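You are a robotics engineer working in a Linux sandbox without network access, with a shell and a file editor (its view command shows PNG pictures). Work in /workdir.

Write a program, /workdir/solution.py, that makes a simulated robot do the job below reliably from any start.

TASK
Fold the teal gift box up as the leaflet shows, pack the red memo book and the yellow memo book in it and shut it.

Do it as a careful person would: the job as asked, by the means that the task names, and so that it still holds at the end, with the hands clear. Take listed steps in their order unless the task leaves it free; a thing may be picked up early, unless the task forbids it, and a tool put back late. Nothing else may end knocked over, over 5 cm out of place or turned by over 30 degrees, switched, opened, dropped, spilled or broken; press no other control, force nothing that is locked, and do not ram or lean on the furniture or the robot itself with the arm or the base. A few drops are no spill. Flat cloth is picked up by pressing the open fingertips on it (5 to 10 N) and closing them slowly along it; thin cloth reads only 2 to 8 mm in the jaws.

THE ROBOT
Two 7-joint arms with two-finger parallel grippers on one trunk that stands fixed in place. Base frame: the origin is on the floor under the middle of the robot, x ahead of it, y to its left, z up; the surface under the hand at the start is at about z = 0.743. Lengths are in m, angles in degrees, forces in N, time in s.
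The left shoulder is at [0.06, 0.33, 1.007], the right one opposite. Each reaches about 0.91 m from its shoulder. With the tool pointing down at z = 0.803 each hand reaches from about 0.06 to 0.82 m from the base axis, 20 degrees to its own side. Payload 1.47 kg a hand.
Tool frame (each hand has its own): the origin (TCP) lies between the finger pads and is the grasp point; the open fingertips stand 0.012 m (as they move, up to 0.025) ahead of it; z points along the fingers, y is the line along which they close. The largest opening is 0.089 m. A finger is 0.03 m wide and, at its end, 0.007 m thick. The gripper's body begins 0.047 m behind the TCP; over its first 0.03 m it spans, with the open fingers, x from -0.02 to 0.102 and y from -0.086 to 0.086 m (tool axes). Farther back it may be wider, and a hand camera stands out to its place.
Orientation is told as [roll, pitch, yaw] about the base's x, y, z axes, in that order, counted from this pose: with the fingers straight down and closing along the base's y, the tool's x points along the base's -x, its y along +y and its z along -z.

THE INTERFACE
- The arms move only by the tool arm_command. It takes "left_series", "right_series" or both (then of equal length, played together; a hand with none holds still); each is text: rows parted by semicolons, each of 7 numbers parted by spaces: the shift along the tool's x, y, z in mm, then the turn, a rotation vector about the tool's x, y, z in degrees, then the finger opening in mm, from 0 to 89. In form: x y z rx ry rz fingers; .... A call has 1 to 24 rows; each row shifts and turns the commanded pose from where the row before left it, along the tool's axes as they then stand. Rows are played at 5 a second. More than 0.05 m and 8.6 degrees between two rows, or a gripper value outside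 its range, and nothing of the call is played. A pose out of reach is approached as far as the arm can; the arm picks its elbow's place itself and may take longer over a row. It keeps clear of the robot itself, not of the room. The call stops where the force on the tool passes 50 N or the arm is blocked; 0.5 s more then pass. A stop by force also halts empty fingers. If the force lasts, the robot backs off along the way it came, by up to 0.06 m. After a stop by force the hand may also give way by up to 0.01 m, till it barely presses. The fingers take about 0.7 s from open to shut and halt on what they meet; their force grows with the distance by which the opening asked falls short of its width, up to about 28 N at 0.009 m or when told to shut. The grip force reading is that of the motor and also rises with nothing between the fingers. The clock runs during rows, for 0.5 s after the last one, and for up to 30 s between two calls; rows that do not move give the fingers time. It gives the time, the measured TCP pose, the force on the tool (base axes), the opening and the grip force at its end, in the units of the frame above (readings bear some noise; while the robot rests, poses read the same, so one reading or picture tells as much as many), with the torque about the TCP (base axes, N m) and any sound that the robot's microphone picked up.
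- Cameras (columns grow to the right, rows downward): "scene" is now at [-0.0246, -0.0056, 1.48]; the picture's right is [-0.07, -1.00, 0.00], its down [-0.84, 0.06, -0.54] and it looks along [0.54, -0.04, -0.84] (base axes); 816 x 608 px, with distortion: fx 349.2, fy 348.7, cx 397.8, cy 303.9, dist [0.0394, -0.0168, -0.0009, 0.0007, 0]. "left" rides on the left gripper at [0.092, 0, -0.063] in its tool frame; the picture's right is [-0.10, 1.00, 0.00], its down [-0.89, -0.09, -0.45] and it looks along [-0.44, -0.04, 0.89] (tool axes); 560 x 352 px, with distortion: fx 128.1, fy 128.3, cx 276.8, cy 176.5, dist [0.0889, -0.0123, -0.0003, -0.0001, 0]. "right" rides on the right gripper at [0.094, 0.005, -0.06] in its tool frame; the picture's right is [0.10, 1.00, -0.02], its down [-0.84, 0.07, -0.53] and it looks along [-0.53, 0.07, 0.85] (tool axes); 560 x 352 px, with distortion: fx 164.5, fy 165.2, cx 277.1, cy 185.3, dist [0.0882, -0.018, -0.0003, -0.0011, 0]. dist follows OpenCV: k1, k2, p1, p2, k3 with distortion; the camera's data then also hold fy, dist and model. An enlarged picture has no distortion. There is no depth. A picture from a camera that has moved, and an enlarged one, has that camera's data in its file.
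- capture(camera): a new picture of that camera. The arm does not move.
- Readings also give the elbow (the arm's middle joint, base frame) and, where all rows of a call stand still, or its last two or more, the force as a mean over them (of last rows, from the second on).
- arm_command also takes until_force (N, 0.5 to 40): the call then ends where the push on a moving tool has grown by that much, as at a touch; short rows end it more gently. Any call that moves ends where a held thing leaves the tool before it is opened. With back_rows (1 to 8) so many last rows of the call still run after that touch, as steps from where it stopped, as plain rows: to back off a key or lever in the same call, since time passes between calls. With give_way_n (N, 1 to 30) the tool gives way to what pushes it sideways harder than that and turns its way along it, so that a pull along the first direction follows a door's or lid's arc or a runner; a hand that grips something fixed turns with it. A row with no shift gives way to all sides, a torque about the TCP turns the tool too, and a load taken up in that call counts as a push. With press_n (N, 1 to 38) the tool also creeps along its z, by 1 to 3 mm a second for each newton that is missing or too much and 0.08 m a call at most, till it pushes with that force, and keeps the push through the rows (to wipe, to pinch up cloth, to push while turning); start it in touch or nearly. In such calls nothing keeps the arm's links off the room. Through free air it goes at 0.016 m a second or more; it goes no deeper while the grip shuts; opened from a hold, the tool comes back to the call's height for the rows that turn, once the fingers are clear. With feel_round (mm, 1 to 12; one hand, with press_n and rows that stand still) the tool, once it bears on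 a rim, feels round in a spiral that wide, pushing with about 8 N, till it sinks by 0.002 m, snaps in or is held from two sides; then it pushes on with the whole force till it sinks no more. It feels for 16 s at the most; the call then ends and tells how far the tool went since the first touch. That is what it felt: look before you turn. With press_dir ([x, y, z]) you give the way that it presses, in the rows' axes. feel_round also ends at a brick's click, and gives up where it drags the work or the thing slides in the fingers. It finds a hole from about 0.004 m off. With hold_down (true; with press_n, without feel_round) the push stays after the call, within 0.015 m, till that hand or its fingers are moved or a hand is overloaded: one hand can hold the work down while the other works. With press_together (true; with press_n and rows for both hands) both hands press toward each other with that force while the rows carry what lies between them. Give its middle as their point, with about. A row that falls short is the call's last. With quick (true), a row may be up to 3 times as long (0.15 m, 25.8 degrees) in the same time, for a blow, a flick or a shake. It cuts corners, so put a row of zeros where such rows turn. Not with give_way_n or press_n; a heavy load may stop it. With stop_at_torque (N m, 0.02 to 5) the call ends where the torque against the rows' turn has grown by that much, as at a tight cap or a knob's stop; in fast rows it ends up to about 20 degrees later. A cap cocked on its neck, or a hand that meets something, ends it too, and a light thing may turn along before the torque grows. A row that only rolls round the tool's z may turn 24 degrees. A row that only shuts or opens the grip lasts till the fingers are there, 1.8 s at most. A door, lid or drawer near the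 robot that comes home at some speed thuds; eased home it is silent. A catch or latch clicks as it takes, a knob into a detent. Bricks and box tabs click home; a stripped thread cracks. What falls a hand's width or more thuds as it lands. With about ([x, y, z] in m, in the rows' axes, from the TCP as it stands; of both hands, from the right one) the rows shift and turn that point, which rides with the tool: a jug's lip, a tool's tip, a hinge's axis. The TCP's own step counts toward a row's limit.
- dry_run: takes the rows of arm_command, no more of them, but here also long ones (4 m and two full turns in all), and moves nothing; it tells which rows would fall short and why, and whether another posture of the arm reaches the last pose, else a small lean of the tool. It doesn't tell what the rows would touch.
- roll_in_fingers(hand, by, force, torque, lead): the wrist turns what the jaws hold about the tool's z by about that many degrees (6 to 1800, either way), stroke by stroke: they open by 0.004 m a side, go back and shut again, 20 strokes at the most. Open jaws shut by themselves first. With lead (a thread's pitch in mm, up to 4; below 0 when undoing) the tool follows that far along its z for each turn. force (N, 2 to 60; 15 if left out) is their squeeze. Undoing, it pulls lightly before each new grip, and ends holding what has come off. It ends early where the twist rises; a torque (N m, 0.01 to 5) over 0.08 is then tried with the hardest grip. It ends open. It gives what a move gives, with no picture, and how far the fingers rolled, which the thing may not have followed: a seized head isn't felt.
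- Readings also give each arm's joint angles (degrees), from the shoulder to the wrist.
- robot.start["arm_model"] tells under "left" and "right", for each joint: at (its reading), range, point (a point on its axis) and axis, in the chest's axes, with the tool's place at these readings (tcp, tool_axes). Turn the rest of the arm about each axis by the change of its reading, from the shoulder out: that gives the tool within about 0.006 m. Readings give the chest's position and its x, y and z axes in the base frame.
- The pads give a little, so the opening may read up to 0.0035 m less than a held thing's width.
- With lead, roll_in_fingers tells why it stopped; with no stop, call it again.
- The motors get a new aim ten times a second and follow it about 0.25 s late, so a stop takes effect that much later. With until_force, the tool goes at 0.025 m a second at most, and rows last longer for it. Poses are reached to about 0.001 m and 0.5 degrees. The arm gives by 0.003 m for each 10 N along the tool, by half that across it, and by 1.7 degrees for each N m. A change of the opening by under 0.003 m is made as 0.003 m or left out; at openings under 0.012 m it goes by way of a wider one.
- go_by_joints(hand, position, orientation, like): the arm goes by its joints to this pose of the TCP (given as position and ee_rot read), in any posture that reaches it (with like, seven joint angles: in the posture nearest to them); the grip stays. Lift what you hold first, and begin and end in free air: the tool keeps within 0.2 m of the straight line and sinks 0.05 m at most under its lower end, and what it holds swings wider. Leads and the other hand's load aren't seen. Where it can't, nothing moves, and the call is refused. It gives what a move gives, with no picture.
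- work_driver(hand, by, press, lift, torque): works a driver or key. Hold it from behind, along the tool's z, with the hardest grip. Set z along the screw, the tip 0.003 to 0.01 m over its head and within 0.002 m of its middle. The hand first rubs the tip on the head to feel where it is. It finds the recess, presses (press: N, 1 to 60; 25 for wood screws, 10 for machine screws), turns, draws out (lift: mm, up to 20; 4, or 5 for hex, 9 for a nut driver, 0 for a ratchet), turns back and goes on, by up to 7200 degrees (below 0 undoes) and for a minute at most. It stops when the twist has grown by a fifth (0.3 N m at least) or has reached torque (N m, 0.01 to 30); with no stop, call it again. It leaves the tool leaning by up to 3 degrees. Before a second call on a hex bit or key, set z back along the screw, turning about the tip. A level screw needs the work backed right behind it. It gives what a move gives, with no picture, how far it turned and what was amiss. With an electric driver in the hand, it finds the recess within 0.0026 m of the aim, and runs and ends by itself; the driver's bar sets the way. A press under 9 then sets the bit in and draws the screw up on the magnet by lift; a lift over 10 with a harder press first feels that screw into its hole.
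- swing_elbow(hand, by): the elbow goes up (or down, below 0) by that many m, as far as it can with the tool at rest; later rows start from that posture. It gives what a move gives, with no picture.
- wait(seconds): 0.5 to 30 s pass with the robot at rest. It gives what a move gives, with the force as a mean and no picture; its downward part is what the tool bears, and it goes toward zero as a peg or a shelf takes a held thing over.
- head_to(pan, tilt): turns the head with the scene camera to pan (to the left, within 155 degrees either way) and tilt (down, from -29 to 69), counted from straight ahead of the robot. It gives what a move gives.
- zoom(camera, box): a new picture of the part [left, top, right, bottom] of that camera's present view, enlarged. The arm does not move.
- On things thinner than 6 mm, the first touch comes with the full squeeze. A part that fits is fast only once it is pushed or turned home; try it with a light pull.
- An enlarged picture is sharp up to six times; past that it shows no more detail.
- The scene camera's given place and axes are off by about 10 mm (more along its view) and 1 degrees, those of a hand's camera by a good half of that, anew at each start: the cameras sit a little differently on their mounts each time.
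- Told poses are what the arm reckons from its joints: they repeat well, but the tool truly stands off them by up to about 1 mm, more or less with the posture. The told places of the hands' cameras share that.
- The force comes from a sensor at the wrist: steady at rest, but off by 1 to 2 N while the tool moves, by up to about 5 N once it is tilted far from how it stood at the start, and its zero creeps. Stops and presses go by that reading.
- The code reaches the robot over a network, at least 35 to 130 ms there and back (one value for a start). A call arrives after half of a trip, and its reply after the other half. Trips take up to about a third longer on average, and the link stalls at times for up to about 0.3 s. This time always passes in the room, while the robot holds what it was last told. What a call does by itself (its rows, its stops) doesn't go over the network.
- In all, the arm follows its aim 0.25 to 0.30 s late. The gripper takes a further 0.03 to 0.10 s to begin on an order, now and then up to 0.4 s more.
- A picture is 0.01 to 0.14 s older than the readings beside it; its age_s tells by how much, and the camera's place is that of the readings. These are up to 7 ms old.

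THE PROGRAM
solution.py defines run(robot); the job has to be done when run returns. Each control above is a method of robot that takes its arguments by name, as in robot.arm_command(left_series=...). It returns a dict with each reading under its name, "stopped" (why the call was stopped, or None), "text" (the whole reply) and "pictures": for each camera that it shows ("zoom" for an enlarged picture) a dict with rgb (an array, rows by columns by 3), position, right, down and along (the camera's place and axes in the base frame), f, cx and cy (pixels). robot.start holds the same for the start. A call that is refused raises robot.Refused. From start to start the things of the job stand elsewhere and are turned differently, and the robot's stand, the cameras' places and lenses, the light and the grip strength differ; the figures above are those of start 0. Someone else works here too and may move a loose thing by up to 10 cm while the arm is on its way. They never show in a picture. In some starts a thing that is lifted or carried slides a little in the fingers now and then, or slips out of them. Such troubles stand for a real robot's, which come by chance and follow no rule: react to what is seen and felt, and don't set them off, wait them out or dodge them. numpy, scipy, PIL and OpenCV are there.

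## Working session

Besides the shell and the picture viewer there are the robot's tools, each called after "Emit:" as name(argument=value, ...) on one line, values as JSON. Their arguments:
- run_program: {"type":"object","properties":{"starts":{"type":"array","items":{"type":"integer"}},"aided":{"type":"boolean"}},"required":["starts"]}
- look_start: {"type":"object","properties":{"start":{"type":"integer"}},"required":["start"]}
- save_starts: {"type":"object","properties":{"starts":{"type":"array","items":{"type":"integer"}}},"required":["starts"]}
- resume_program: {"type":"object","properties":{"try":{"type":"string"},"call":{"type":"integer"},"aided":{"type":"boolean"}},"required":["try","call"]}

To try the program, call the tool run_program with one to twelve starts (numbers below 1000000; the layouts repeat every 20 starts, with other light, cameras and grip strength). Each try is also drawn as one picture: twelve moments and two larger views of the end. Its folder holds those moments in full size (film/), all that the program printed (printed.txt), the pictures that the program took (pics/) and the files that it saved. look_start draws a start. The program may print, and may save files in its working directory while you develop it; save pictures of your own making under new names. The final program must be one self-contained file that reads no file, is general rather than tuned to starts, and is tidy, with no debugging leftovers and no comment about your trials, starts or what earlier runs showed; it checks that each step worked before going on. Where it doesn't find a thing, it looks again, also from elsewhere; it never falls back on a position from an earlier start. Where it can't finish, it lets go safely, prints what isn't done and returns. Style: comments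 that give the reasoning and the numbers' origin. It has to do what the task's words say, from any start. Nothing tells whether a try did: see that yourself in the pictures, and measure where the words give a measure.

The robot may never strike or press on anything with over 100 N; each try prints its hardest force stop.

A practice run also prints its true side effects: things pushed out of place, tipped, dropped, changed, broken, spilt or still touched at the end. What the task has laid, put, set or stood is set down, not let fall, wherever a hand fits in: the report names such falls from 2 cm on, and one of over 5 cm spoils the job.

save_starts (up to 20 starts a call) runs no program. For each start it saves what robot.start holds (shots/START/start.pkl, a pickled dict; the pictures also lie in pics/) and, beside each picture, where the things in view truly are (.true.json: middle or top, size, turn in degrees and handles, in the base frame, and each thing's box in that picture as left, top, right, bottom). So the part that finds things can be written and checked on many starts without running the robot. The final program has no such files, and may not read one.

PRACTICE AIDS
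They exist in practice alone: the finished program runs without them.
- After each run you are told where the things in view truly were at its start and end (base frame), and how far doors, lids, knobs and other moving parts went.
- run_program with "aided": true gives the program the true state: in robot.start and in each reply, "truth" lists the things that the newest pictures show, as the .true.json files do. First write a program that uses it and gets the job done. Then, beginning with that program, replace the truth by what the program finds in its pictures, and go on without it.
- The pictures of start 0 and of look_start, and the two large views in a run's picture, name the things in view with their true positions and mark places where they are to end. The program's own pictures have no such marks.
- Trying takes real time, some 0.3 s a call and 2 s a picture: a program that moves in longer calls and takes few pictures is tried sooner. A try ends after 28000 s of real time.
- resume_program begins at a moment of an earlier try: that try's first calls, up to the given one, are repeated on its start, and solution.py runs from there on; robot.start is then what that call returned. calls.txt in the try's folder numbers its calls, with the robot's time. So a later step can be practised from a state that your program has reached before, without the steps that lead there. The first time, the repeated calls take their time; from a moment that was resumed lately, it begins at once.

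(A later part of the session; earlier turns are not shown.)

```bash
cd /workdir && cat exp/s1.py exp/s2.py exp/s3.py
```

```text
np.set_printoptions(precision=1, suppress=True)
HAND = {1: 'left', -1: 'right'}
def up(b, h, dz): return shift(z=dz) @ b.cmd[h]
def ang(b, k): return b.truth['teal gift box ' + k]['now']
def arc(a, b, step=5): return np.linspace(a, b, int(np.ceil(abs(b - a) / step)) + 1)
def box(b):
    B = b.box()
    if not hasattr(b, 'z'): b.z = B[2, 3]
    B[2, 3] = b.z
    return B
def side(B, s, p, cam=0, lean=0, to=90, w=0, off=(0, 0, 0)):
    return B @ hand([p[0], s * p[1], p[2]], s * cam, lean, s * to, w, (off[0], s * off[1], off[2])), w
def hold_at(b, s, u, v, n=36, lean=55, w=70, high=60):
    B = box(b); h = HAND[s]; H = lambda z: side(B, s, [u, v, z], -90, lean, w=w, off=(-15, 0, 0))
    b.go(**{h: [H(high), H(8)]}); b.touch(h, -Z, 15); b.hold(h, n)
def pry(b, h, e, az, length, push, top):
    B = box(b); d = np.array([*cs(az), 0]); hinge = np.array([*e, 0]) + length * d; off = (15, 0, 0)
    L = lambda r, z, lean=2: (B @ hand(hinge - r * d + z * Z, cam=az, lean=lean, to=az, off=off), 0)
    b.go(**{h: [L(length + 7, 50), L(length + 7, 6)]}); b.touch(h, -Z, 15); z0 = b.tip(h, B, off)[2] - .9
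    def P(a):
        c, s = cs(a); r = length - np.interp(a, [0, 15, 30, 50, 80], [push, push - .5, 3.7, 4.7, 12])
        return L(r * c + s, z0 + r * s, np.interp(a, [2, 16, 60, 90], [2, -15, -15, 0]))
    S = L(length + 5, z0)
    b.go(**{h: [S, P(0), L(length - push, 9), L(length + 5, 9), S, P(0)]}, mm=2.5); b.say('first')
    b.go(**{h: [P(a) for a in arc(0, 24, 2)]}, mm=4); b.say('24')
    b.go(**{h: [P(a) for a in arc(24, top)]}, mm=6); b.say('top')
    b.go(**{h: [L(length + 10, 40), L(length + 10, 80)]}); b.say('rest')
def walls(b):
    b.go(left=side(box(b), 1, [-120, 50, 150]))
    hold_at(b, -1, 5, 66, w=0, high=150)
    pry(b, 'left', (-110.3, -25), 0, 56.7, 6, 72)
    B = box(b); G = lambda u, z, w=0: side(B, 1, [u, 30, z], -90, w=w)
    b.go(left=[G(-80, 70, 70), G(-80, 20, 70)])
    b.go(left=[G(-47 - w / 2, 20, w) for w in arc(70, 13)] + [G(-53.6, 20)] * 4); b.say('pinch')
    b.free('right'); hold_at(b, -1, 200, 55, w=0, high=20, n=34, lean=45)
    def A(a, pre=1):
        c, s = cs(a); r = 107.2 - pre * np.interp(a, [0, 8, 30, 90], [0, 3, 2, 0]); lean = np.interp(a, [80, 140], [0, 20])
        return side(B, 1, [53.6 - r * c, 30, r * s], -90, lean, 0, off=(0, 0, 20))
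    for a0, a1 in ((0, 40), (40, 147)):
        b.go(left=[A(a) for a in arc(a0, a1, 4)]); b.say('flip')
    b.call("wait", seconds=DW); b.snap("over")
    b.go(left=[A(a, 0) for a in arc(147, 88)]); b.free('right'); b.go(right=[side(B, -1, [200, 230, 100], -90, 40), side(B, -1, [160, 260, 120], -90, 40)]); b.say('free')
    b.go(left=[A(a, 0) for a in arc(88, 0, 4)]); b.snap('down')
    b.go(right=side(B, -1, [0, 260, 120], -90, 40))
    hold_at(b, -1, 0, 175, w=80, high=50, lean=40)
    b.go(left=[G(-53.6, 20, 20)] * 2 + [G(-75, 25, 50), G(-75, 80, 50)]); b.say('open')
def crease(b):
    B = box(b); e = -1
    def F(a):
        c, s = cs(a); d = 15 * abs(s) + 3 * abs(c)
        return side(B, 1, [e * (53.6 + 42 * c + d * s), 40, 42 * s - d * c], 0, 52, 100)
    b.go(left=[side(B, 1, [-120, 55, 80], 0, 52), side(B, 1, [-120, 55, 30], 0, 52), F(45)])
    b.go(left=[F(a) for a in arc(45, 148)], mm=6); b.call("wait", seconds=DW); b.say("over")
    b.go(left=[F(a) for a in arc(140, 65, 10)]); b.snap('rel')
def ear(b, s, e):
    B = box(b); h = HAND[s]
    def E(a, r=33):
        c, n = cs(a); yaw = np.interp(a, [60, 150], [0, 20 if e > 0 else 0])
        return side(B, s, [e * (55 - r * n + 16 * np.clip(3 * c, -1, 1)), 78.3 + r * c + 3, 13], yaw, 52, 90 + yaw)
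    out = lambda u, z=40: side(B, s, [u, 150, z], 0, 52)
    b.go(**{h: [out(e * 85), E(-15)]})
    b.go(**{h: [E(a) for a in arc(-15, 145, 8)]}, mm=7); b.call('wait', seconds=4); b.say('ear')
    b.go(**{h: [E(a) for a in arc(140, 60, 20)] + [out(0, 20), out(0)]})
def walls2(b):
    crease(b); b.go(left=side(box(b), 1, [-95, 150, 40], 0, 52)); ear(b, 1, -1); ear(b, 1, 1)
    hold_at(b, 1, 0, 175, w=80, high=50, lean=40); b.free('right', 40)
    b.go(right=side(box(b), -1, [0, 160, 60], 0, 52))
    ear(b, -1, -1); ear(b, -1, 1)
def flap(b, s):
    B = box(b); h = HAND[s]; off = (15, 0, 0)
    L = lambda v, z, lean=-2: side(B, s, [np.interp(z, [25, 60], [43, -15]) if s < 0 else np.interp(z, [25, 60], [0, -15]), v, z], -90, lean, off=off)
    b.go(**{h: [L(205, 50), L(205, 6)]}); b.touch(h, -Z, 15); z0 = b.tip(h, B, off)[2] - .9
    def P(a):
        c, n = cs(a); r = 55.2 - np.interp(a, [0, 15, 30], [5, 4.5, 3.7])
        return L(142.8 + r * c + n, z0 + r * n, np.interp(a, [2, 16], [-2, 15]))
    def Q(a):
        c, n = cs(a); r = np.interp(a, [11, 20, 45, 85], [110.5, 107, 98, 85])
        return L(80.7 + r * c + n, r * n, np.interp(a, [11, 16, 45, 90], [15, 45, 45, 15]))
    def F(a): return L(*rolled(a, 8), 15)
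    S = L(203, z0)
    b.go(**{h: [S, P(0), L(193, 9), L(203, 9), S, P(0)]}, mm=2.5); 
    b.go(**{h: [P(a) for a in arc(0, 24, 2)]}, mm=4); 
    b.go(**{h: [Q(a) for a in arc(11, 20, 2)] + [Q(a) for a in arc(20, 100, 5)]}, mm=10); 
    b.call('wait', seconds=4); b.say('up')
    b.go(**{h: [L(175, 80, 15)]}); 
def rolled(a, r):
    c, n = cs(a); c2, n2 = cs(np.interp(a, [0, 30, 105, 180], [0, 16, 90, 90]))
    return 80.7 - 4.8 * n2 - r * n + c, 58.2 + 4.8 * c2 + r * c + n
def ears_hold(b):
    B = box(b)
    W = lambda u, v: side(B, -1, [u, v, 110], 0, 52)
    b.go(right=[W(20, 190), W(150, 190), W(150, 100)]); b.go(right=W(84, 100), mm=8); 
    b.free('left', 40)
    d = np.array([-cs(20)[1], 0, cs(20)[0]])
    G = lambda k, w: side(B, 1, np.array([-11, 78.3, 2]) + k * d, -180, 20, 180, w, (15, 0, 0))
    b.go(left=[side(B, 1, [-60, 170, 100], -180, 20, 180, 50), G(75, 50), G(11, 50)])
    b.go(left=[G(11, w) for w in arc(50, 14, 6)] + [G(11, 0)] * 4); b.snap('pinch'); print(b.r['left_gripper_width'])
    b.go(right=[W(100, 100), W(100, 190), W(30, 210)])
    b.go(left=G(2, 0), mm=2); b.hold('left', 30); b.snap('held'); print(b.tip('left', B, (15, 0, 0)))



def roll(b, s):
    B = box(b); h = HAND[s]
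    def rep(l): print(b.n, l, [ang(b, h + ' ' + k) for k in ('outer wall', 'wall top', 'inner wall')], b.force(h), b.r[h + '_gripper_width'], b.r[h + '_finger_force'])
    def G(v, z, w): return side(B, s, [-15, v, z], -180, 8, 180, w, (15, -w / 2, 0))
    def C(a):
        v, z = rolled(a, np.interp(a, [50, 90], [10, 15.5])); return G(v + 4.6, z, 0)
    def F(a):
        v, z = rolled(a, np.interp(a, [90, 160], [30, 34])); return G(v, z, np.interp(a, [100, 115], [87, 82.5]) - v)
    b.go(**{h: [side(B, s, [-40, 230, 130], 0, 30), G(220, 110, 0), G(200, 90, 0), G(170, 62, 0)]})
    b.go(**{h: [C(a) for a in arc(0, 48, 8)]}, mm=15); rep('48')
    b.go(**{h: [C(a) for a in arc(48, 90, 8)] + [G(65, 54.5, 0)]}, mm=3); rep('top'); b.call('wait', seconds=10); rep('dwell')
    b.go(**{h: [G(65, 63, 0), G(48, 68, 0)] + [G(48, 68, w) for w in (14, 22, 30, 38, 41)]}); rep('open')
    for a0, a1 in ((80, 135), (135, 160)):
        b.go(**{h: [F(a) for a in arc(a0, a1, 6)]}, mm=10); rep(a1)
    b.go(**{h: [G(77.8, 24, 1)] * 3}); rep('shut')
    for z in (19, 14): b.go(**{h: G(77.8, z, 1)}, mm=2); rep(z)
    b.go(**{h: [G(77.8, 22, 1)] + [G(78.3 - 15, 22, 30)] * 3}); rep('open')
def lid_back(b):
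    B = box(b)
    W = lambda u, v, z: side(B, -1, [u, v, z], 0, 52, off=(15, 0, 0))
    b.go(right=[W(40, 190, 130), W(40, 90, 130)] + [W(53.6 + 70 * cs(a)[1], 90, 57.7 + 70 * cs(a)[0]) for a in arc(0, 42, 7)]); b.call('wait', seconds=3); b.snap('back')
    b.go(right=[W(45, 90, 130), W(45, 190, 130)]); b.snap('rest')
GC = -90
GZ = 33
def front(B, F): return B @ about([-53.6, 0, 0], Y, F - 90)
def grip_pose(B, s, F, k, w): return side(front(B, F), s, [-53.6, 35 + k * cs(35)[1], GZ + k * cs(35)[0]], GC, 35, w=w)
def grip(b, s, F=80):
    B = b.B = box(b); h = HAND[s]
    b.go(**{h: [grip_pose(B, s, F, 120, 36), grip_pose(B, s, F, 50, 36), grip_pose(B, s, F, 0, 36)]})
    b.go(**{h: [grip_pose(B, s, F, 0, w) for w in (28, 20, 13, 0, 0, 0)]}); print('grip', b.r[h + '_gripper_width'], b.force(h))
def ungrip(b, s, F=88):
    h = HAND[s]; B = b.B
    b.go(**{h: [grip_pose(B, s, F, 0, w) for w in (14, 20, 20)] + [grip_pose(B, s, F, 50, 20), grip_pose(B, s, F, 120, 20)]})
def roll(b, s, u=0):
    B = box(b); h = HAND[s]
    def rep(l): print(b.n, l, [ang(b, h + ' ' + k) for k in ('outer wall', 'wall top', 'inner wall')], [b.truth.get('teal gift box ' + k, {}).get('now') for k in ('front wall', 'back wall', h + ' front ear', h + ' back ear')], b.force(h), b.tip(h, box(b)))
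    I = lambda v, z, lean=15: side(B, s, [u, v, z], -90, lean, off=(15, 0, 0))
    O = lambda v, z, lean=0: side(B, s, [u, v, z], -90, lean, off=(-15, 0, 0))
    Q = lambda a, r: I(80.7 + r * cs(a)[0] + cs(a)[1], r * cs(a)[1], np.interp(a, [45, 90], [45, 15]))
    b.go(**{h: [I(200, 110, 45), Q(25, 100), Q(45, 85)] + [Q(a, np.interp(a, [45, 90], [85, 72])) for a in arc(50, 90, 8)]}); rep('up')
    b.go(**{h: [I(*rolled(a, 10), np.interp(a, [0, 48], [15, 0])) for a in arc(0, 48, 8)]}, mm=3); rep('48')
    b.go(**{h: [I(*rolled(a, 8), np.interp(a, [48, 80], [0, -14])) for a in arc(48, 105, 8)]}, mm=3); rep('top')
    for z in (54, 51, 48): b.go(**{h: I(67, z, -14)}, mm=2); rep(z)
    b.call('wait', seconds=10); b.snap('dwell')
    b.go(**{h: [I(67, 57, -14), I(50, 55, -8), O(66, 57), O(55, 52), O(50, 45)]}, mm=4); rep('in')
    b.go(**{h: [O(50, 30)]}, mm=4); rep('30')
    b.go(**{h: [O(52, 18), O(62, 12)]}, mm=4); rep('62')
    for v in (70, 74, 77, 80): b.go(**{h: O(v, 10, -4)}, mm=3); rep(v)
    b.go(**{h: [O(55, 15), O(55, 100)]}); rep('out'); b.snap('out')
def prop(b, s):
    B = box(b); h = HAND[s]
    W = lambda u, v: side(B, s, [u, v, 115], 0, 52)
    b.go(**{h: [W(20, 190), W(150, 190), W(150, 100)]}); b.go(**{h: W(63, 100)}, mm=8); b.call('wait', seconds=3); b.snap('prop')
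    b.go(**{h: [W(100, 100), W(100, 190), W(30, 210)]}); b.snap('propped')
```

```bash
cd /workdir && cat exp/s4.py exp/r.py; cat mk.sh out.sh; cat arm.py
```

```text
def pack(b, name, z):
    b.call('capture', camera='scene'); t = b.truth[name]; B = box(b)
    c = np.array(t['centre']) * 1000; wd, ln, ht = np.array(t['size']) * 1000
    az = (t['yaw'] + 90) % 180
    K = pose(rot(Z, az + 180), c - [0, 0, ht / 2])
    def G(F, dz, w): return F @ hand([-8, 0, 6 + dz], 180, 12, 180, wd), w
    b.go(right=[G(K, 120, 85), G(K, 30, 85)]); b.go(right=G(K, 0, 85), mm=10); b.go(right=[G(K, 0, wd - 8)] * 4); print('book', wd, ln, b.r['right_gripper_width'])
    P = B @ shift(50 - ln / 2, 0, z)
    b.go(right=[G(K, 100, wd - 8), G(P @ shift(-15), 110 - z, wd - 8), G(P, 65 - z, wd - 8)]); b.call('wait', seconds=1); print(b.force('right'))
    b.go(right=G(P, 5, wd - 8), mm=8); b.touch('right', -Z, 10, 3); b.snap('down')
    b.go(right=[(b.cmd['right'], wd + 12)] * 3 + [G(P, 70 - z, wd + 12), G(P @ shift(-20), 110 - z, wd + 12), G(P @ shift(-20, -200), 110, wd + 12)]); b.snap('in')
def wing(b, s, top):
    B = box(b); h = HAND[s]
    Ld = B @ about([53.6, 0, 0], Y, 90 - ang(b, 'back wall')) @ shift(53.6, 0, 56.8) @ about([0, 0, 0], Y, -ang(b, 'lid'))
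    def G(a, k, w): return side(Ld @ about([0, s * 72.5, 0], Z, s * a), s, [0, 72.5 + 35 + k * cs(25)[1], 62 + k * cs(25)[0]], -90, 25, w=w)
    b.go(**{h: [G(0, 70, 40), G(0, 0, 40)] + [G(0, 0, w) for w in (25, 13, 0, 0, 0)]}); print(b.r[h + '_gripper_width'])
    b.go(**{h: [G(a, 0, 0) for a in arc(0, top, 7)]}); b.call('wait', seconds=8); b.snap('wing'); print(b.r[h + '_joint angles'])
    b.go(**{h: [G(a, 0, 0) for a in arc(top, 92, 7)] + [G(92, 0, 20)] * 3 + [G(92, 60, 20)]})
    b.go(**{h: side(B, s, [-30, 200, 200], -90, 25, w=20)}); b.snap('rest')
def lidframe(b, B):
    return B @ about([53.6, 0, 0], Y, 90 - ang(b, 'back wall')) @ shift(53.6, 0, 56.8)
def tuck(b, s, top):
    B = box(b); h = HAND[s]; T = lidframe(b, B) @ shift(z=104.6)
    def G(a, k, w): return side(T @ about([0, 0, 0], Y, -a), s, [0, 35 + k * cs(80)[1], 30 + k * cs(80)[0]], -90, 80, w=w)
    b.go(**{h: [G(0, 70, 40), G(0, 0, 40)] + [G(0, 0, w) for w in (25, 13, 0, 0, 0)]}); print(b.r[h + '_gripper_width'], b.r[h + '_joint angles'])
    b.go(**{h: [G(a, 0, 0) for a in arc(0, top, 7)]}); b.call('wait', seconds=8); b.snap('tuck'); print(b.r[h + '_joint angles'])
    b.go(**{h: [G(a, 0, 0) for a in arc(top, 55, 7)] + [G(55, 0, 20)] * 3 + [G(55, 60, 20)]})
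    b.go(**{h: side(B, s, [-30, 200, 220], -90, 25, w=20)}); b.snap('rest')
def wing(b, s, top):
    B = box(b); h = HAND[s]
    def E(a, r=35):
        c, n = cs(a); yaw = np.interp(a, [60, 150], [0, 20]); u0 = np.interp(a, [60, 110, 150], [47, 62, 68])
        return side(B, s, [u0 - r * n + 16 * np.clip(3 * c, -1, 1), 72.5 + r * c + 3, 112], yaw, 52, 90 + yaw)
    out = lambda u, z=130: side(B, s, [u, 160, z], 0, 52)
    b.go(**{h: [out(30), out(100), side(B, s, [100, 110, 112], 0, 52)]})
    P = lambda u, v: side(B, s, [u, v, 112], 20, 52, 110)
    b.go(**{h: [E(a) for a in arc(0, 140, 8)] + [P(top, 42)]}, mm=7); b.call('wait', seconds=8); b.say('wing')
    b.go(**{h: [E(a) for a in arc(130, 70, 20)] + [out(20, 115)]}); b.snap('rest')
def shut(b, s):
    B = box(b); h, o = HAND[s], HAND[-s]; H = np.array([57, 56.7]); D = lambda a: np.array([-cs(a)[1], cs(a)[0]])
    def W(a):
        u, z = H + 80 * D(a) + D(a - 90); return side(B, s, [u, 30, z + 3.6], 0, 52, off=(-15, 0, 0))
    def K(a, t):
        u, z = H + 104.6 * D(a) + 38 * D(a + t) + D(a + t - 90); return side(B, -s, [u, 25, z + 3.6], 0, 52, off=(15, 0, 0))
    b.go(**{h: [side(B, s, [100, 160, 140], 0, 52), W(-20)]}); b.go(**{h: [W(a) for a in arc(-10, 44, 4)]}, mm=8); b.snap('44')
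    if abs(b.force(h)[0]) > 8: return
    b.free(o, 8); b.go(**{o: [side(B, -s, [-120, 45, 70], 0, 52), side(B, -s, [-120, 30, 150], 0, 52)]}); b.snap('off')
    b.go(**{o: K(44, 45)}); b.go(**{o: [K(44, t) for t in arc(45, 95, 6)]}, mm=8); b.snap('95')
    b.go(**{h: [W(a) for a in arc(44, 61, 2)], o: [K(a, np.interp(a, [44, 56], [95, 106])) for a in arc(44, 61, 2)]}); b.snap('61')
    b.go(**{h: [W(a) for a in arc(61, 69, 2)]}); b.snap('69')
    b.go(**{o: side(B, -s, [-110, 130, 100], 0, 52)})
    b.go(**{h: [W(a) for a in arc(69, 94, 2)]}); b.call('wait', seconds=10); b.snap('shut')
    b.go(**{h: [W(60), side(B, s, [0, 200, 150], 0, 52)]}); b.snap('free'); b.call('wait', seconds=30); b.say('30')
def lid_pose(b, s, k, w): return side(b.Ld, s, [0, 60 + k * cs(48)[1], 66 + k * cs(48)[0]], -90, 48, w=w)
def lid_grip(b, s):
    b.Ld = lidframe(b, box(b)); h = HAND[s]
    b.go(**{h: [lid_pose(b, s, 120, 40), lid_pose(b, s, 0, 40)] + [lid_pose(b, s, 0, w) for w in (25, 13, 0, 0, 0)]}); print(b.r[h + '_gripper_width'])
def lid_free(b, s): b.go(**{HAND[s]: [lid_pose(b, s, 0, 20)] * 3 + [lid_pose(b, s, 100, 20)]})
def tuck(b, s, top):
    h = HAND[s]; T = b.Ld @ shift(z=104.6)
    def F(a):
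        c, n = cs(a); d = 15 * abs(c) + 4 * abs(n)
        return side(T, s, [-40 * n + d * c, 30, 40 * c + d * n], 0, 52)
    b.go(**{h: [side(T, s, [-40, 160, 50], 0, 52), side(T, s, [40, 160, 50], 0, 52), side(T, s, [40, 30, 40], 0, 52)]})
    b.go(**{h: [F(a) for a in arc(0, top, 7)]}, mm=8); b.call('wait', seconds=8); b.snap('tuck'); print(b.r[h + '_joint angles'])
    b.go(**{h: [F(a) for a in arc(top, 55, 15)] + [side(T, s, [-40, 160, 50], 0, 52)]}); b.snap('rest')

def rim(b, s):
    B = box(b); h = HAND[s]; H = lambda z, v=45: side(B, s, [-60, v, z], 0, 52)
    b.go(**{h: [H(100, 160), H(80), H(68)]}); b.touch(h, -Z, 15); b.hold(h, 20)
N0 = 208
GZ = 45; GC = 90
def main(b):
    b.call('capture', camera='scene'); b.B = B = box(b)
    for k in list(SH):
        if SH[k] not in ('F', 'B', 'LID', 'LW', 'RW', 'TK'): del SH[k]
    ungrip(b, -1); b.go(right=[side(B, -1, [-60, 200, 150], 90, 35), side(B, -1, [-60, 200, 150], 0, 52)]); rim(b, -1); b.snap('rim'); shut(b, 1)
#!/bin/bash
cd /workdir; cat src/lib0.py "$@" > solution.py; python3 -m py_compile solution.py
#!/bin/bash
cd /workdir; d=$(ls -d runs/* | sort -t/ -k2 -n | tail -1); python3 -c "
s=open('$d/printed.txt').read(); print(s[:max(0,len(s)-1850)])"; python3 mont.py "$@"
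import pickle, numpy as np
exec(open('/workdir/src/lib0.py').read().split('class Bot')[0])
S=pickle.load(open('/workdir/shots/12/start.pkl','rb'))
class Arm:
    def __init__(a,h):
        m=S['arm_model'][h]; a.h=h; a.q0=np.array(m['at']); a.rng=np.array(m['range']); a.P=np.array(m['point'])*1000+[0,0,1007]; a.A=np.array(m['axis'])
        a.T0=pose(np.array(m['tool_axes']).T,np.array(m['tcp'])*1000+[0,0,1007]); a.s=1 if h=='left' else -1
    def fk(a,q):
        T=np.eye(4); P=[];A=[]
        for i in range(7):
            P.append(T[:3,:3]@a.P[i]+T[:3,3]); A.append(T[:3,:3]@a.A[i]); T=T@about(a.P[i],a.A[i],q[i]-a.q0[i])
        return T@a.T0,np.array(P),np.array(A)
    def swivel(a,P):
        d=unit(P[4]-P[0]); e=P[3]-P[0]; up=unit(Z-d*d[2]); sd=np.cross(up,d)*a.s
        return np.degrees(np.arctan2(e@sd,e@up))
    def ik(a,T,q,sw=25,it=30):
        q=q.copy()
        for k in range(it):
            F,P,A=a.fk(q)
            e=np.r_[(T[:3,3]-F[:3,3])/300,Rot.from_matrix(T[:3,:3]@F[:3,:3].T).as_rotvec(),np.radians(sw-a.swivel(P))*.3]
            if np.abs(e).max()<1e-3: break
            J=np.zeros((7,7)); J[:3]=np.cross(A,F[:3,3]-P).T/300; J[3:6]=A.T
            d=unit(P[4]-P[0]); ev=P[3]-P[0]; ev=ev-d*(ev@d); t=-a.s*np.cross(d,ev)/(ev@ev)
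            J[6,:3]=np.cross(A[:3],P[3]-P[:3])@t*.3
            dq=J.T@np.linalg.solve(J@J.T+1e-4*np.eye(7),e); q+=np.degrees(dq*min(1,.3/np.abs(dq).max()))
        return q,np.abs(e[:6]).max()
    def reach(a,T,sw=25,q=None,n=10):
        q=a.q0 if q is None else q; F=a.fk(q)[0]; sa,sb=swing(F[:3,:3],a.h),swing(T[:3,:3],a.h)
        for t in np.arange(1,n+1)/n: q,e=a.ik(pose(unswing(sa+(sb-sa)*t),F[:3,3]*(1-t)+T[:3,3]*t),q,sw,6 if t<1 else 40)
        return q,e
L,R=Arm('left'),Arm('right')
if __name__=='__main__':
    np.set_printoptions(precision=0,suppress=True,linewidth=200)
    for a,q in ((L,L.q0),(R,R.q0),(R,[174.0,-22.6,-129.2,142.4,32.8,-13.8,-172.9]),(R,[175.4,-60,-101,108.6,-81.7,99.4,-87.8]),(L,[70.7,-30.6,-42.1,126.4,-20.4,78.1,-142.7]),(R,[65.8,-13.6,-35.7,116.3,-8.2,75.1,-146.9])): print(a.swivel(a.fk(np.array(q))[1]))
    for x,y in ((400,100),(450,100),(520,100),(450,200)):
      for a in (R,L):
        o=[]
        for out,fr in ((0,0),(0,20),(15,10),(15,20),(30,0),(30,20)):
            T=shift(x,y+a.s*70,735+60)@pose(rot(X,-a.s*out))@hand([0,0,0],180,fr,180)
            o.append(' '.join(str(a.reach(T,sw)[0][5:]) for sw in (10,)))
        print(x,y,a.h,*o)
```

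View /workdir/start0/pics/000_scene.png

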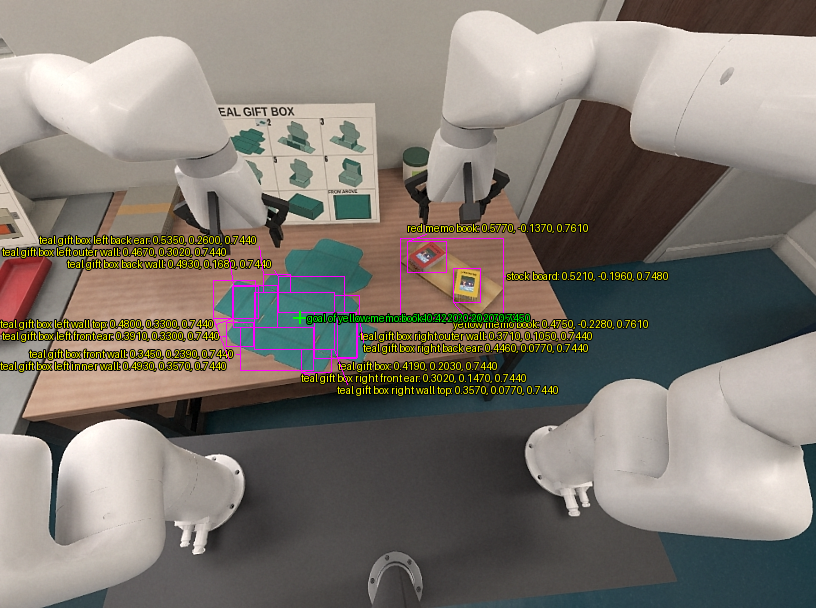

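```bash
cd /workdir && ls runs | tail -20; ls runs/065*/ runs/065*/film | head -60; ls pics | head -50; ls shots/0 shots/0/pics; cat shots/0/pics/*scene.true.json | head -80; cat top.py mont.py
```

```text
048_start12
049_start12
050_start12
051_start12
052_start12
053_start12
054_start12
055_start32
055_start52
055_start72
056_start12
057_start12
058_start12
059_start12
060_start12
061_start12
062_start12
063_start12
064_start12
065_start12
runs/065_start12/:
calls.txt
film
film.png
pics
printed.txt
s216.jpg
s219.jpg
s222.jpg
s225.jpg
s227.jpg
s229.jpg
s233.jpg
s235.jpg
solution.py

runs/065_start12/film:
00_415s.png
01_440s.png
02_440s.png
03_465s.png
04_495s.png
05_497s.png
06_497s.png
07_508s.png
08_543s.png
09_576s.png
10_576s.png
11_576s.png
all.png
m.png
rect.png
top.png
shots/0:
pics
start.pkl

shots/0/pics:
000_left.json
000_left.png
000_left.true.json
000_right.json
000_right.png
000_right.true.json
000_scene.json
000_scene.png
000_scene.true.json
{"time_s": 0.0, "things": [{"name": "teal gift box", "centre": [0.419, 0.203, 0.744], "size": [0.161, 0.107, 0.002], "yaw": -116.0, "tilt": 0, "foot_top_z": [0.743, 0.745], "box": [254, 292, 334, 349]}, {"name": "red memo book", "centre": [0.577, -0.137, 0.761], "size": [0.057, 0.094, 0.017], "yaw": 35.0, "tilt": 0, "foot_top_z": [0.753, 0.77], "box": [407, 241, 446, 272]}, {"name": "teal gift box inside", "top": [0.422, 0.202, 0.745], "size": [0.122, 0.081], "yaw": -116.0}, {"name": "yellow memo book", "centre": [0.475, -0.228, 0.761], "size": [0.057, 0.094, 0.017], "yaw": 73.0, "tilt": 0, "foot_top_z": [0.753, 0.77], "box": [453, 268, 480, 302]}, {"name": "teal gift box front wall", "centre": [0.345, 0.239, 0.744], "moves": "turns", "axis": [0.44, 0.9, 0.0], "pivot": [0.371, 0.227, 0.744], "now": 0.0, "shut_open":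 [90.0, 0.0], "box": [240, 327, 313, 370]}, {"name": "teal gift box back wall", "centre": [0.493, 0.168, 0.744], "moves": "turns", "axis": [-0.44, -0.9, 0.0], "pivot": [0.467, 0.18, 0.744], "now": -0.0, "shut_open": [90.0, 0.0], "box": [278, 276, 344, 312]}, {"name": "teal gift box left outer wall", "centre": [0.467, 0.302, 0.744], "moves": "turns", "axis": [0.9, -0.44, 0.0], "pivot": [0.454, 0.276, 0.744], "now": -0.0, "shut_open": [90.0, 0.0], "box": [233, 285, 277, 327]}, {"name": "stock board", "centre": [0.521, -0.196, 0.748], "size": [0.111, 0.256, 0.009], "yaw": 133.0, "tilt": 0, "foot_top_z": [0.743, 0.753], "box": [400, 238, 503, 317]}, {"name": "teal gift box right outer wall", "centre": [0.371, 0.105, 0.744], "moves": "turns", "axis": [-0.9, 0.44, 0.0], "pivot": [0.383, 0.131, 0.744], "now": -0.0, "shut_open": [90.0, 0.0], "box": [314, 312, 356, 358]}, {"name": "teal gift box left front ear", "centre": [0.391, 0.33, 0.744], "handles": [[0.402, 0.345, 0.744]], "moves": "turns", "axis": [0.9, -0.44, 0.0], "pivot": [0.379, 0.31, 0.744], "now": -0.0, "shut_open": [90.0, 0.0], "box": [226, 322, 253, 346]}, {"name": "teal gift box right front ear", "centre": [0.302, 0.147, 0.744], "handles": [[0.297, 0.129, 0.744]], "moves": "turns", "axis": [-0.9, 0.44, 0.0], "pivot": [0.31, 0.169, 0.744], "now": -0.0, "shut_open": [90.0, 0.0], "box": [301, 349, 331, 372]}, {"name": "teal gift box left back ear", "centre": [0.535, 0.26, 0.744], "handles": [[0.54, 0.278, 0.744]], "moves": "turns", "axis": [0.9, -0.44, 0.0], "pivot": [0.527, 0.238, 0.744], "now": 0.0, "shut_open": [90.0, 0.0], "box": [263, 274, 290, 292]}, {"name": "teal gift box left wall top", "centre": [0.48, 0.33, 0.744], "moves": "turns", "axis": [0.9, -0.44, 0.0], "pivot": [0.479, 0.327, 0.744], "now": 0.0, "shut_open":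 [90.0, 0.0], "box": [232, 286, 258, 318]}, {"name": "teal gift box right back ear", "centre": [0.446, 0.077, 0.744], "handles": [[0.435, 0.062, 0.744]], "moves": "turns", "axis": [-0.9, 0.44, 0.0], "pivot": [0.459, 0.097, 0.744], "now": 0.0, "shut_open": [90.0, 0.0], "box": [334, 295, 359, 317]}, {"name": "teal gift box right wall top", "centre": [0.357, 0.077, 0.744], "moves": "turns", "axis": [-0.9, 0.44, 0.0], "pivot": [0.358, 0.08, 0.744], "now": 0.0, "shut_open": [90.0, 0.0], "box": [337, 320, 357, 357]}, {"name": "teal gift box left inner wall", "centre": [0.493, 0.357, 0.744], "handles": [[0.502, 0.375, 0.744]], "moves": "turns", "axis": [0.9, -0.44, 0.0], "pivot": [0.481, 0.332, 0.744], "now": 0.0, "shut_open": [90.0, 0.0], "box": [213, 280, 255, 318]}]}import pickle,json,glob,numpy as np,cv2
M=np.zeros((4*360,5*400,3),np.uint8)
for s in range(20):
    c=pickle.load(open(f'shots/{s}/start.pkl','rb'))['pictures']['scene']
    z=json.load(open(f'shots/{s}/pics/000_scene.true.json'))['things'][0]['foot_top_z'][0]
    yy,xx=np.meshgrid(.75-np.arange(400)*.003,1.1-np.arange(360)*.003)
    P=np.stack([xx,yy,0*xx+z],-1)-c['position']
    d=P@c['along'];x=P@c['right']/d;y=P@c['down']/d;r=x*x+y*y;k=1+c['dist'][0]*r+c['dist'][1]*r*r
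    im=cv2.remap(c['rgb'][:,:,::-1].copy(),(x*k*c['f']+c['cx']).astype('f4'),(y*k*c['fy']+c['cy']).astype('f4'),cv2.INTER_LINEAR)
    for gx in np.arange(.2,1.01,.2):
        for gy in np.arange(-.4,.61,.2): cv2.circle(im,(int((.75-gy)/.003),int((1.1-gx)/.003)),3 if abs(gy)<.01 and abs(gx-.4)<.01 else 1,(255,0,0),-1)
    for gy in (-.33,.33): cv2.circle(im,(int((.75-gy)/.003),int((1.1-.06)/.003)),8,(0,0,255),-1)
    cv2.putText(im,str(s),(5,25),0,.8,(0,255,255),2)
    M[s//5*360:s//5*360+360,s%5*400:s%5*400+400]=im
cv2.imwrite('pics/top.png',M)
import sys,glob,cv2,numpy as np,os
# usage: mont.py [cols] [width] [first] [last] ; newest run unless RUN is set
run=os.environ.get('RUN') or sorted(glob.glob('/workdir/runs/*'),key=lambda p:int(os.path.basename(p).split('_')[0]))[-1]
a=[int(x) for x in sys.argv[1:]]+[None]*4
cols=a[0] or 3; w=a[1] or 520
fs=sorted(glob.glob(run+'/**/s[0-9]*.jpg',recursive=True))[a[2]:a[3]]
h=int(w*.745); rows=-(-len(fs)//cols); M=np.zeros((rows*h,cols*w,3),np.uint8)
for i,f in enumerate(fs):
    im=cv2.imread(f); k=min(w/im.shape[1],h/im.shape[0]); im=cv2.resize(im,None,fx=k,fy=k,interpolation=cv2.INTER_AREA)[:h,:w]
    M[i//cols*h:i//cols*h+im.shape[0],i%cols*w:i%cols*w+im.shape[1]]=im
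cv2.imwrite('/workdir/pics/m.png',M); print(run,len(fs))
```

View /workdir/pics/top.png

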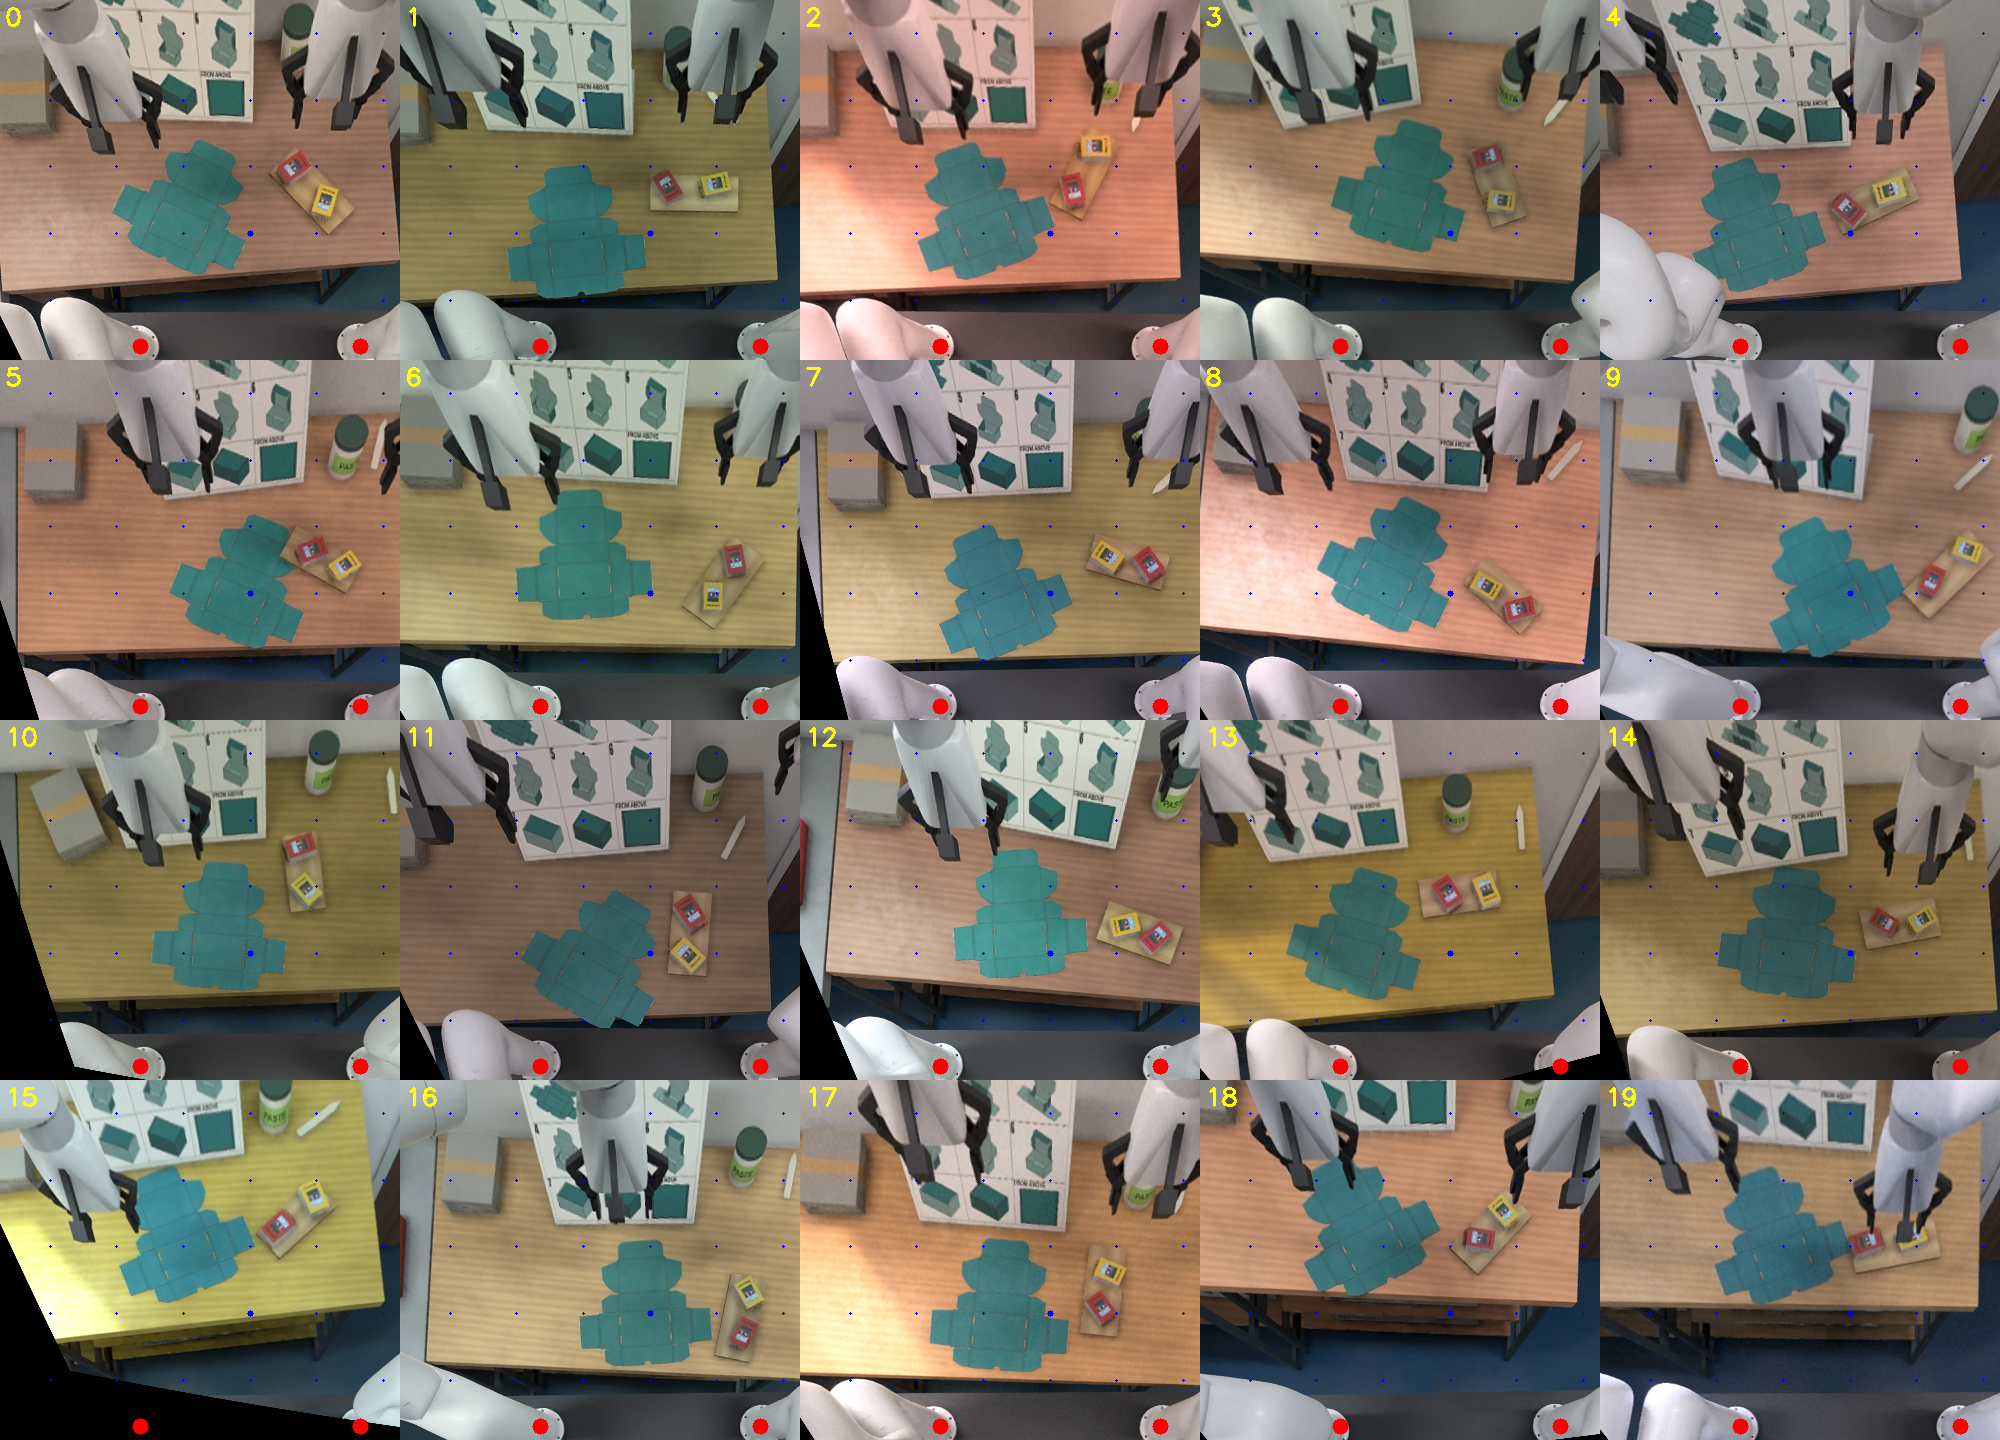

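View /workdir/runs/065_start12/film.png

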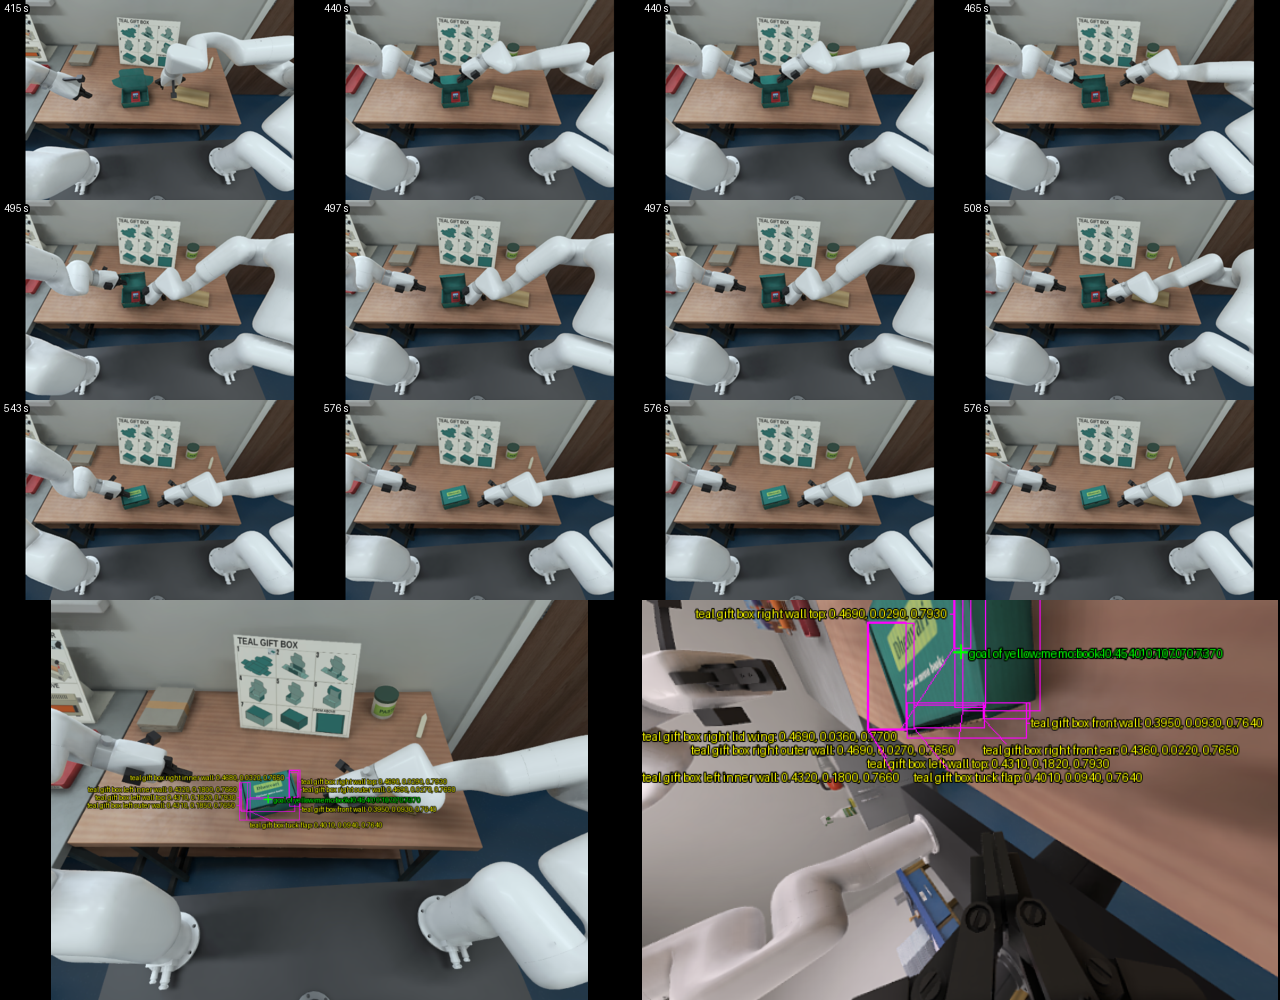

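```bash
cd /workdir && for r in 039 052 058 064; do ls runs/${r}_start12/pics | tail -3; done; python3 -c "
import cv2,glob,numpy as np
ims=[]
for r in ('039','052','058','064'):
    f=sorted(glob.glob(f'runs/{r}_start12/pics/*zoom*.png'))[-1]; im=cv2.imread(f); print(f,im.shape); ims.append(cv2.resize(im,(800,600)))
cv2.imwrite('pics/m.png',np.vstack([np.hstack(ims[:2]),np.hstack(ims[2:])]))
"; cat $(ls runs/064_start12/pics/*zoom*.json | grep -v true | tail -1)
```

```text
112_zoom.png
126_zoom.json
126_zoom.png
126_zoom.png
136_zoom.json
136_zoom.png
210_zoom.png
213_zoom.json
213_zoom.png
260_zoom.png
263_zoom.json
263_zoom.png
runs/039_start12/pics/126_zoom.png (606, 816, 3)
runs/052_start12/pics/136_zoom.png (606, 816, 3)
runs/058_start12/pics/213_zoom.png (606, 816, 3)
runs/064_start12/pics/263_zoom.png (606, 816, 3)
{"position": [-0.0251, -0.0054, 1.4795], "right": [-0.0684, -0.9977, -0.0001], "down": [-0.8432, 0.0578, -0.5345], "along": [0.5333, -0.0365, -0.8451], "f": 1826.2, "cx": 715.1, "cy": 357.5, "age_s": 0.116}
```

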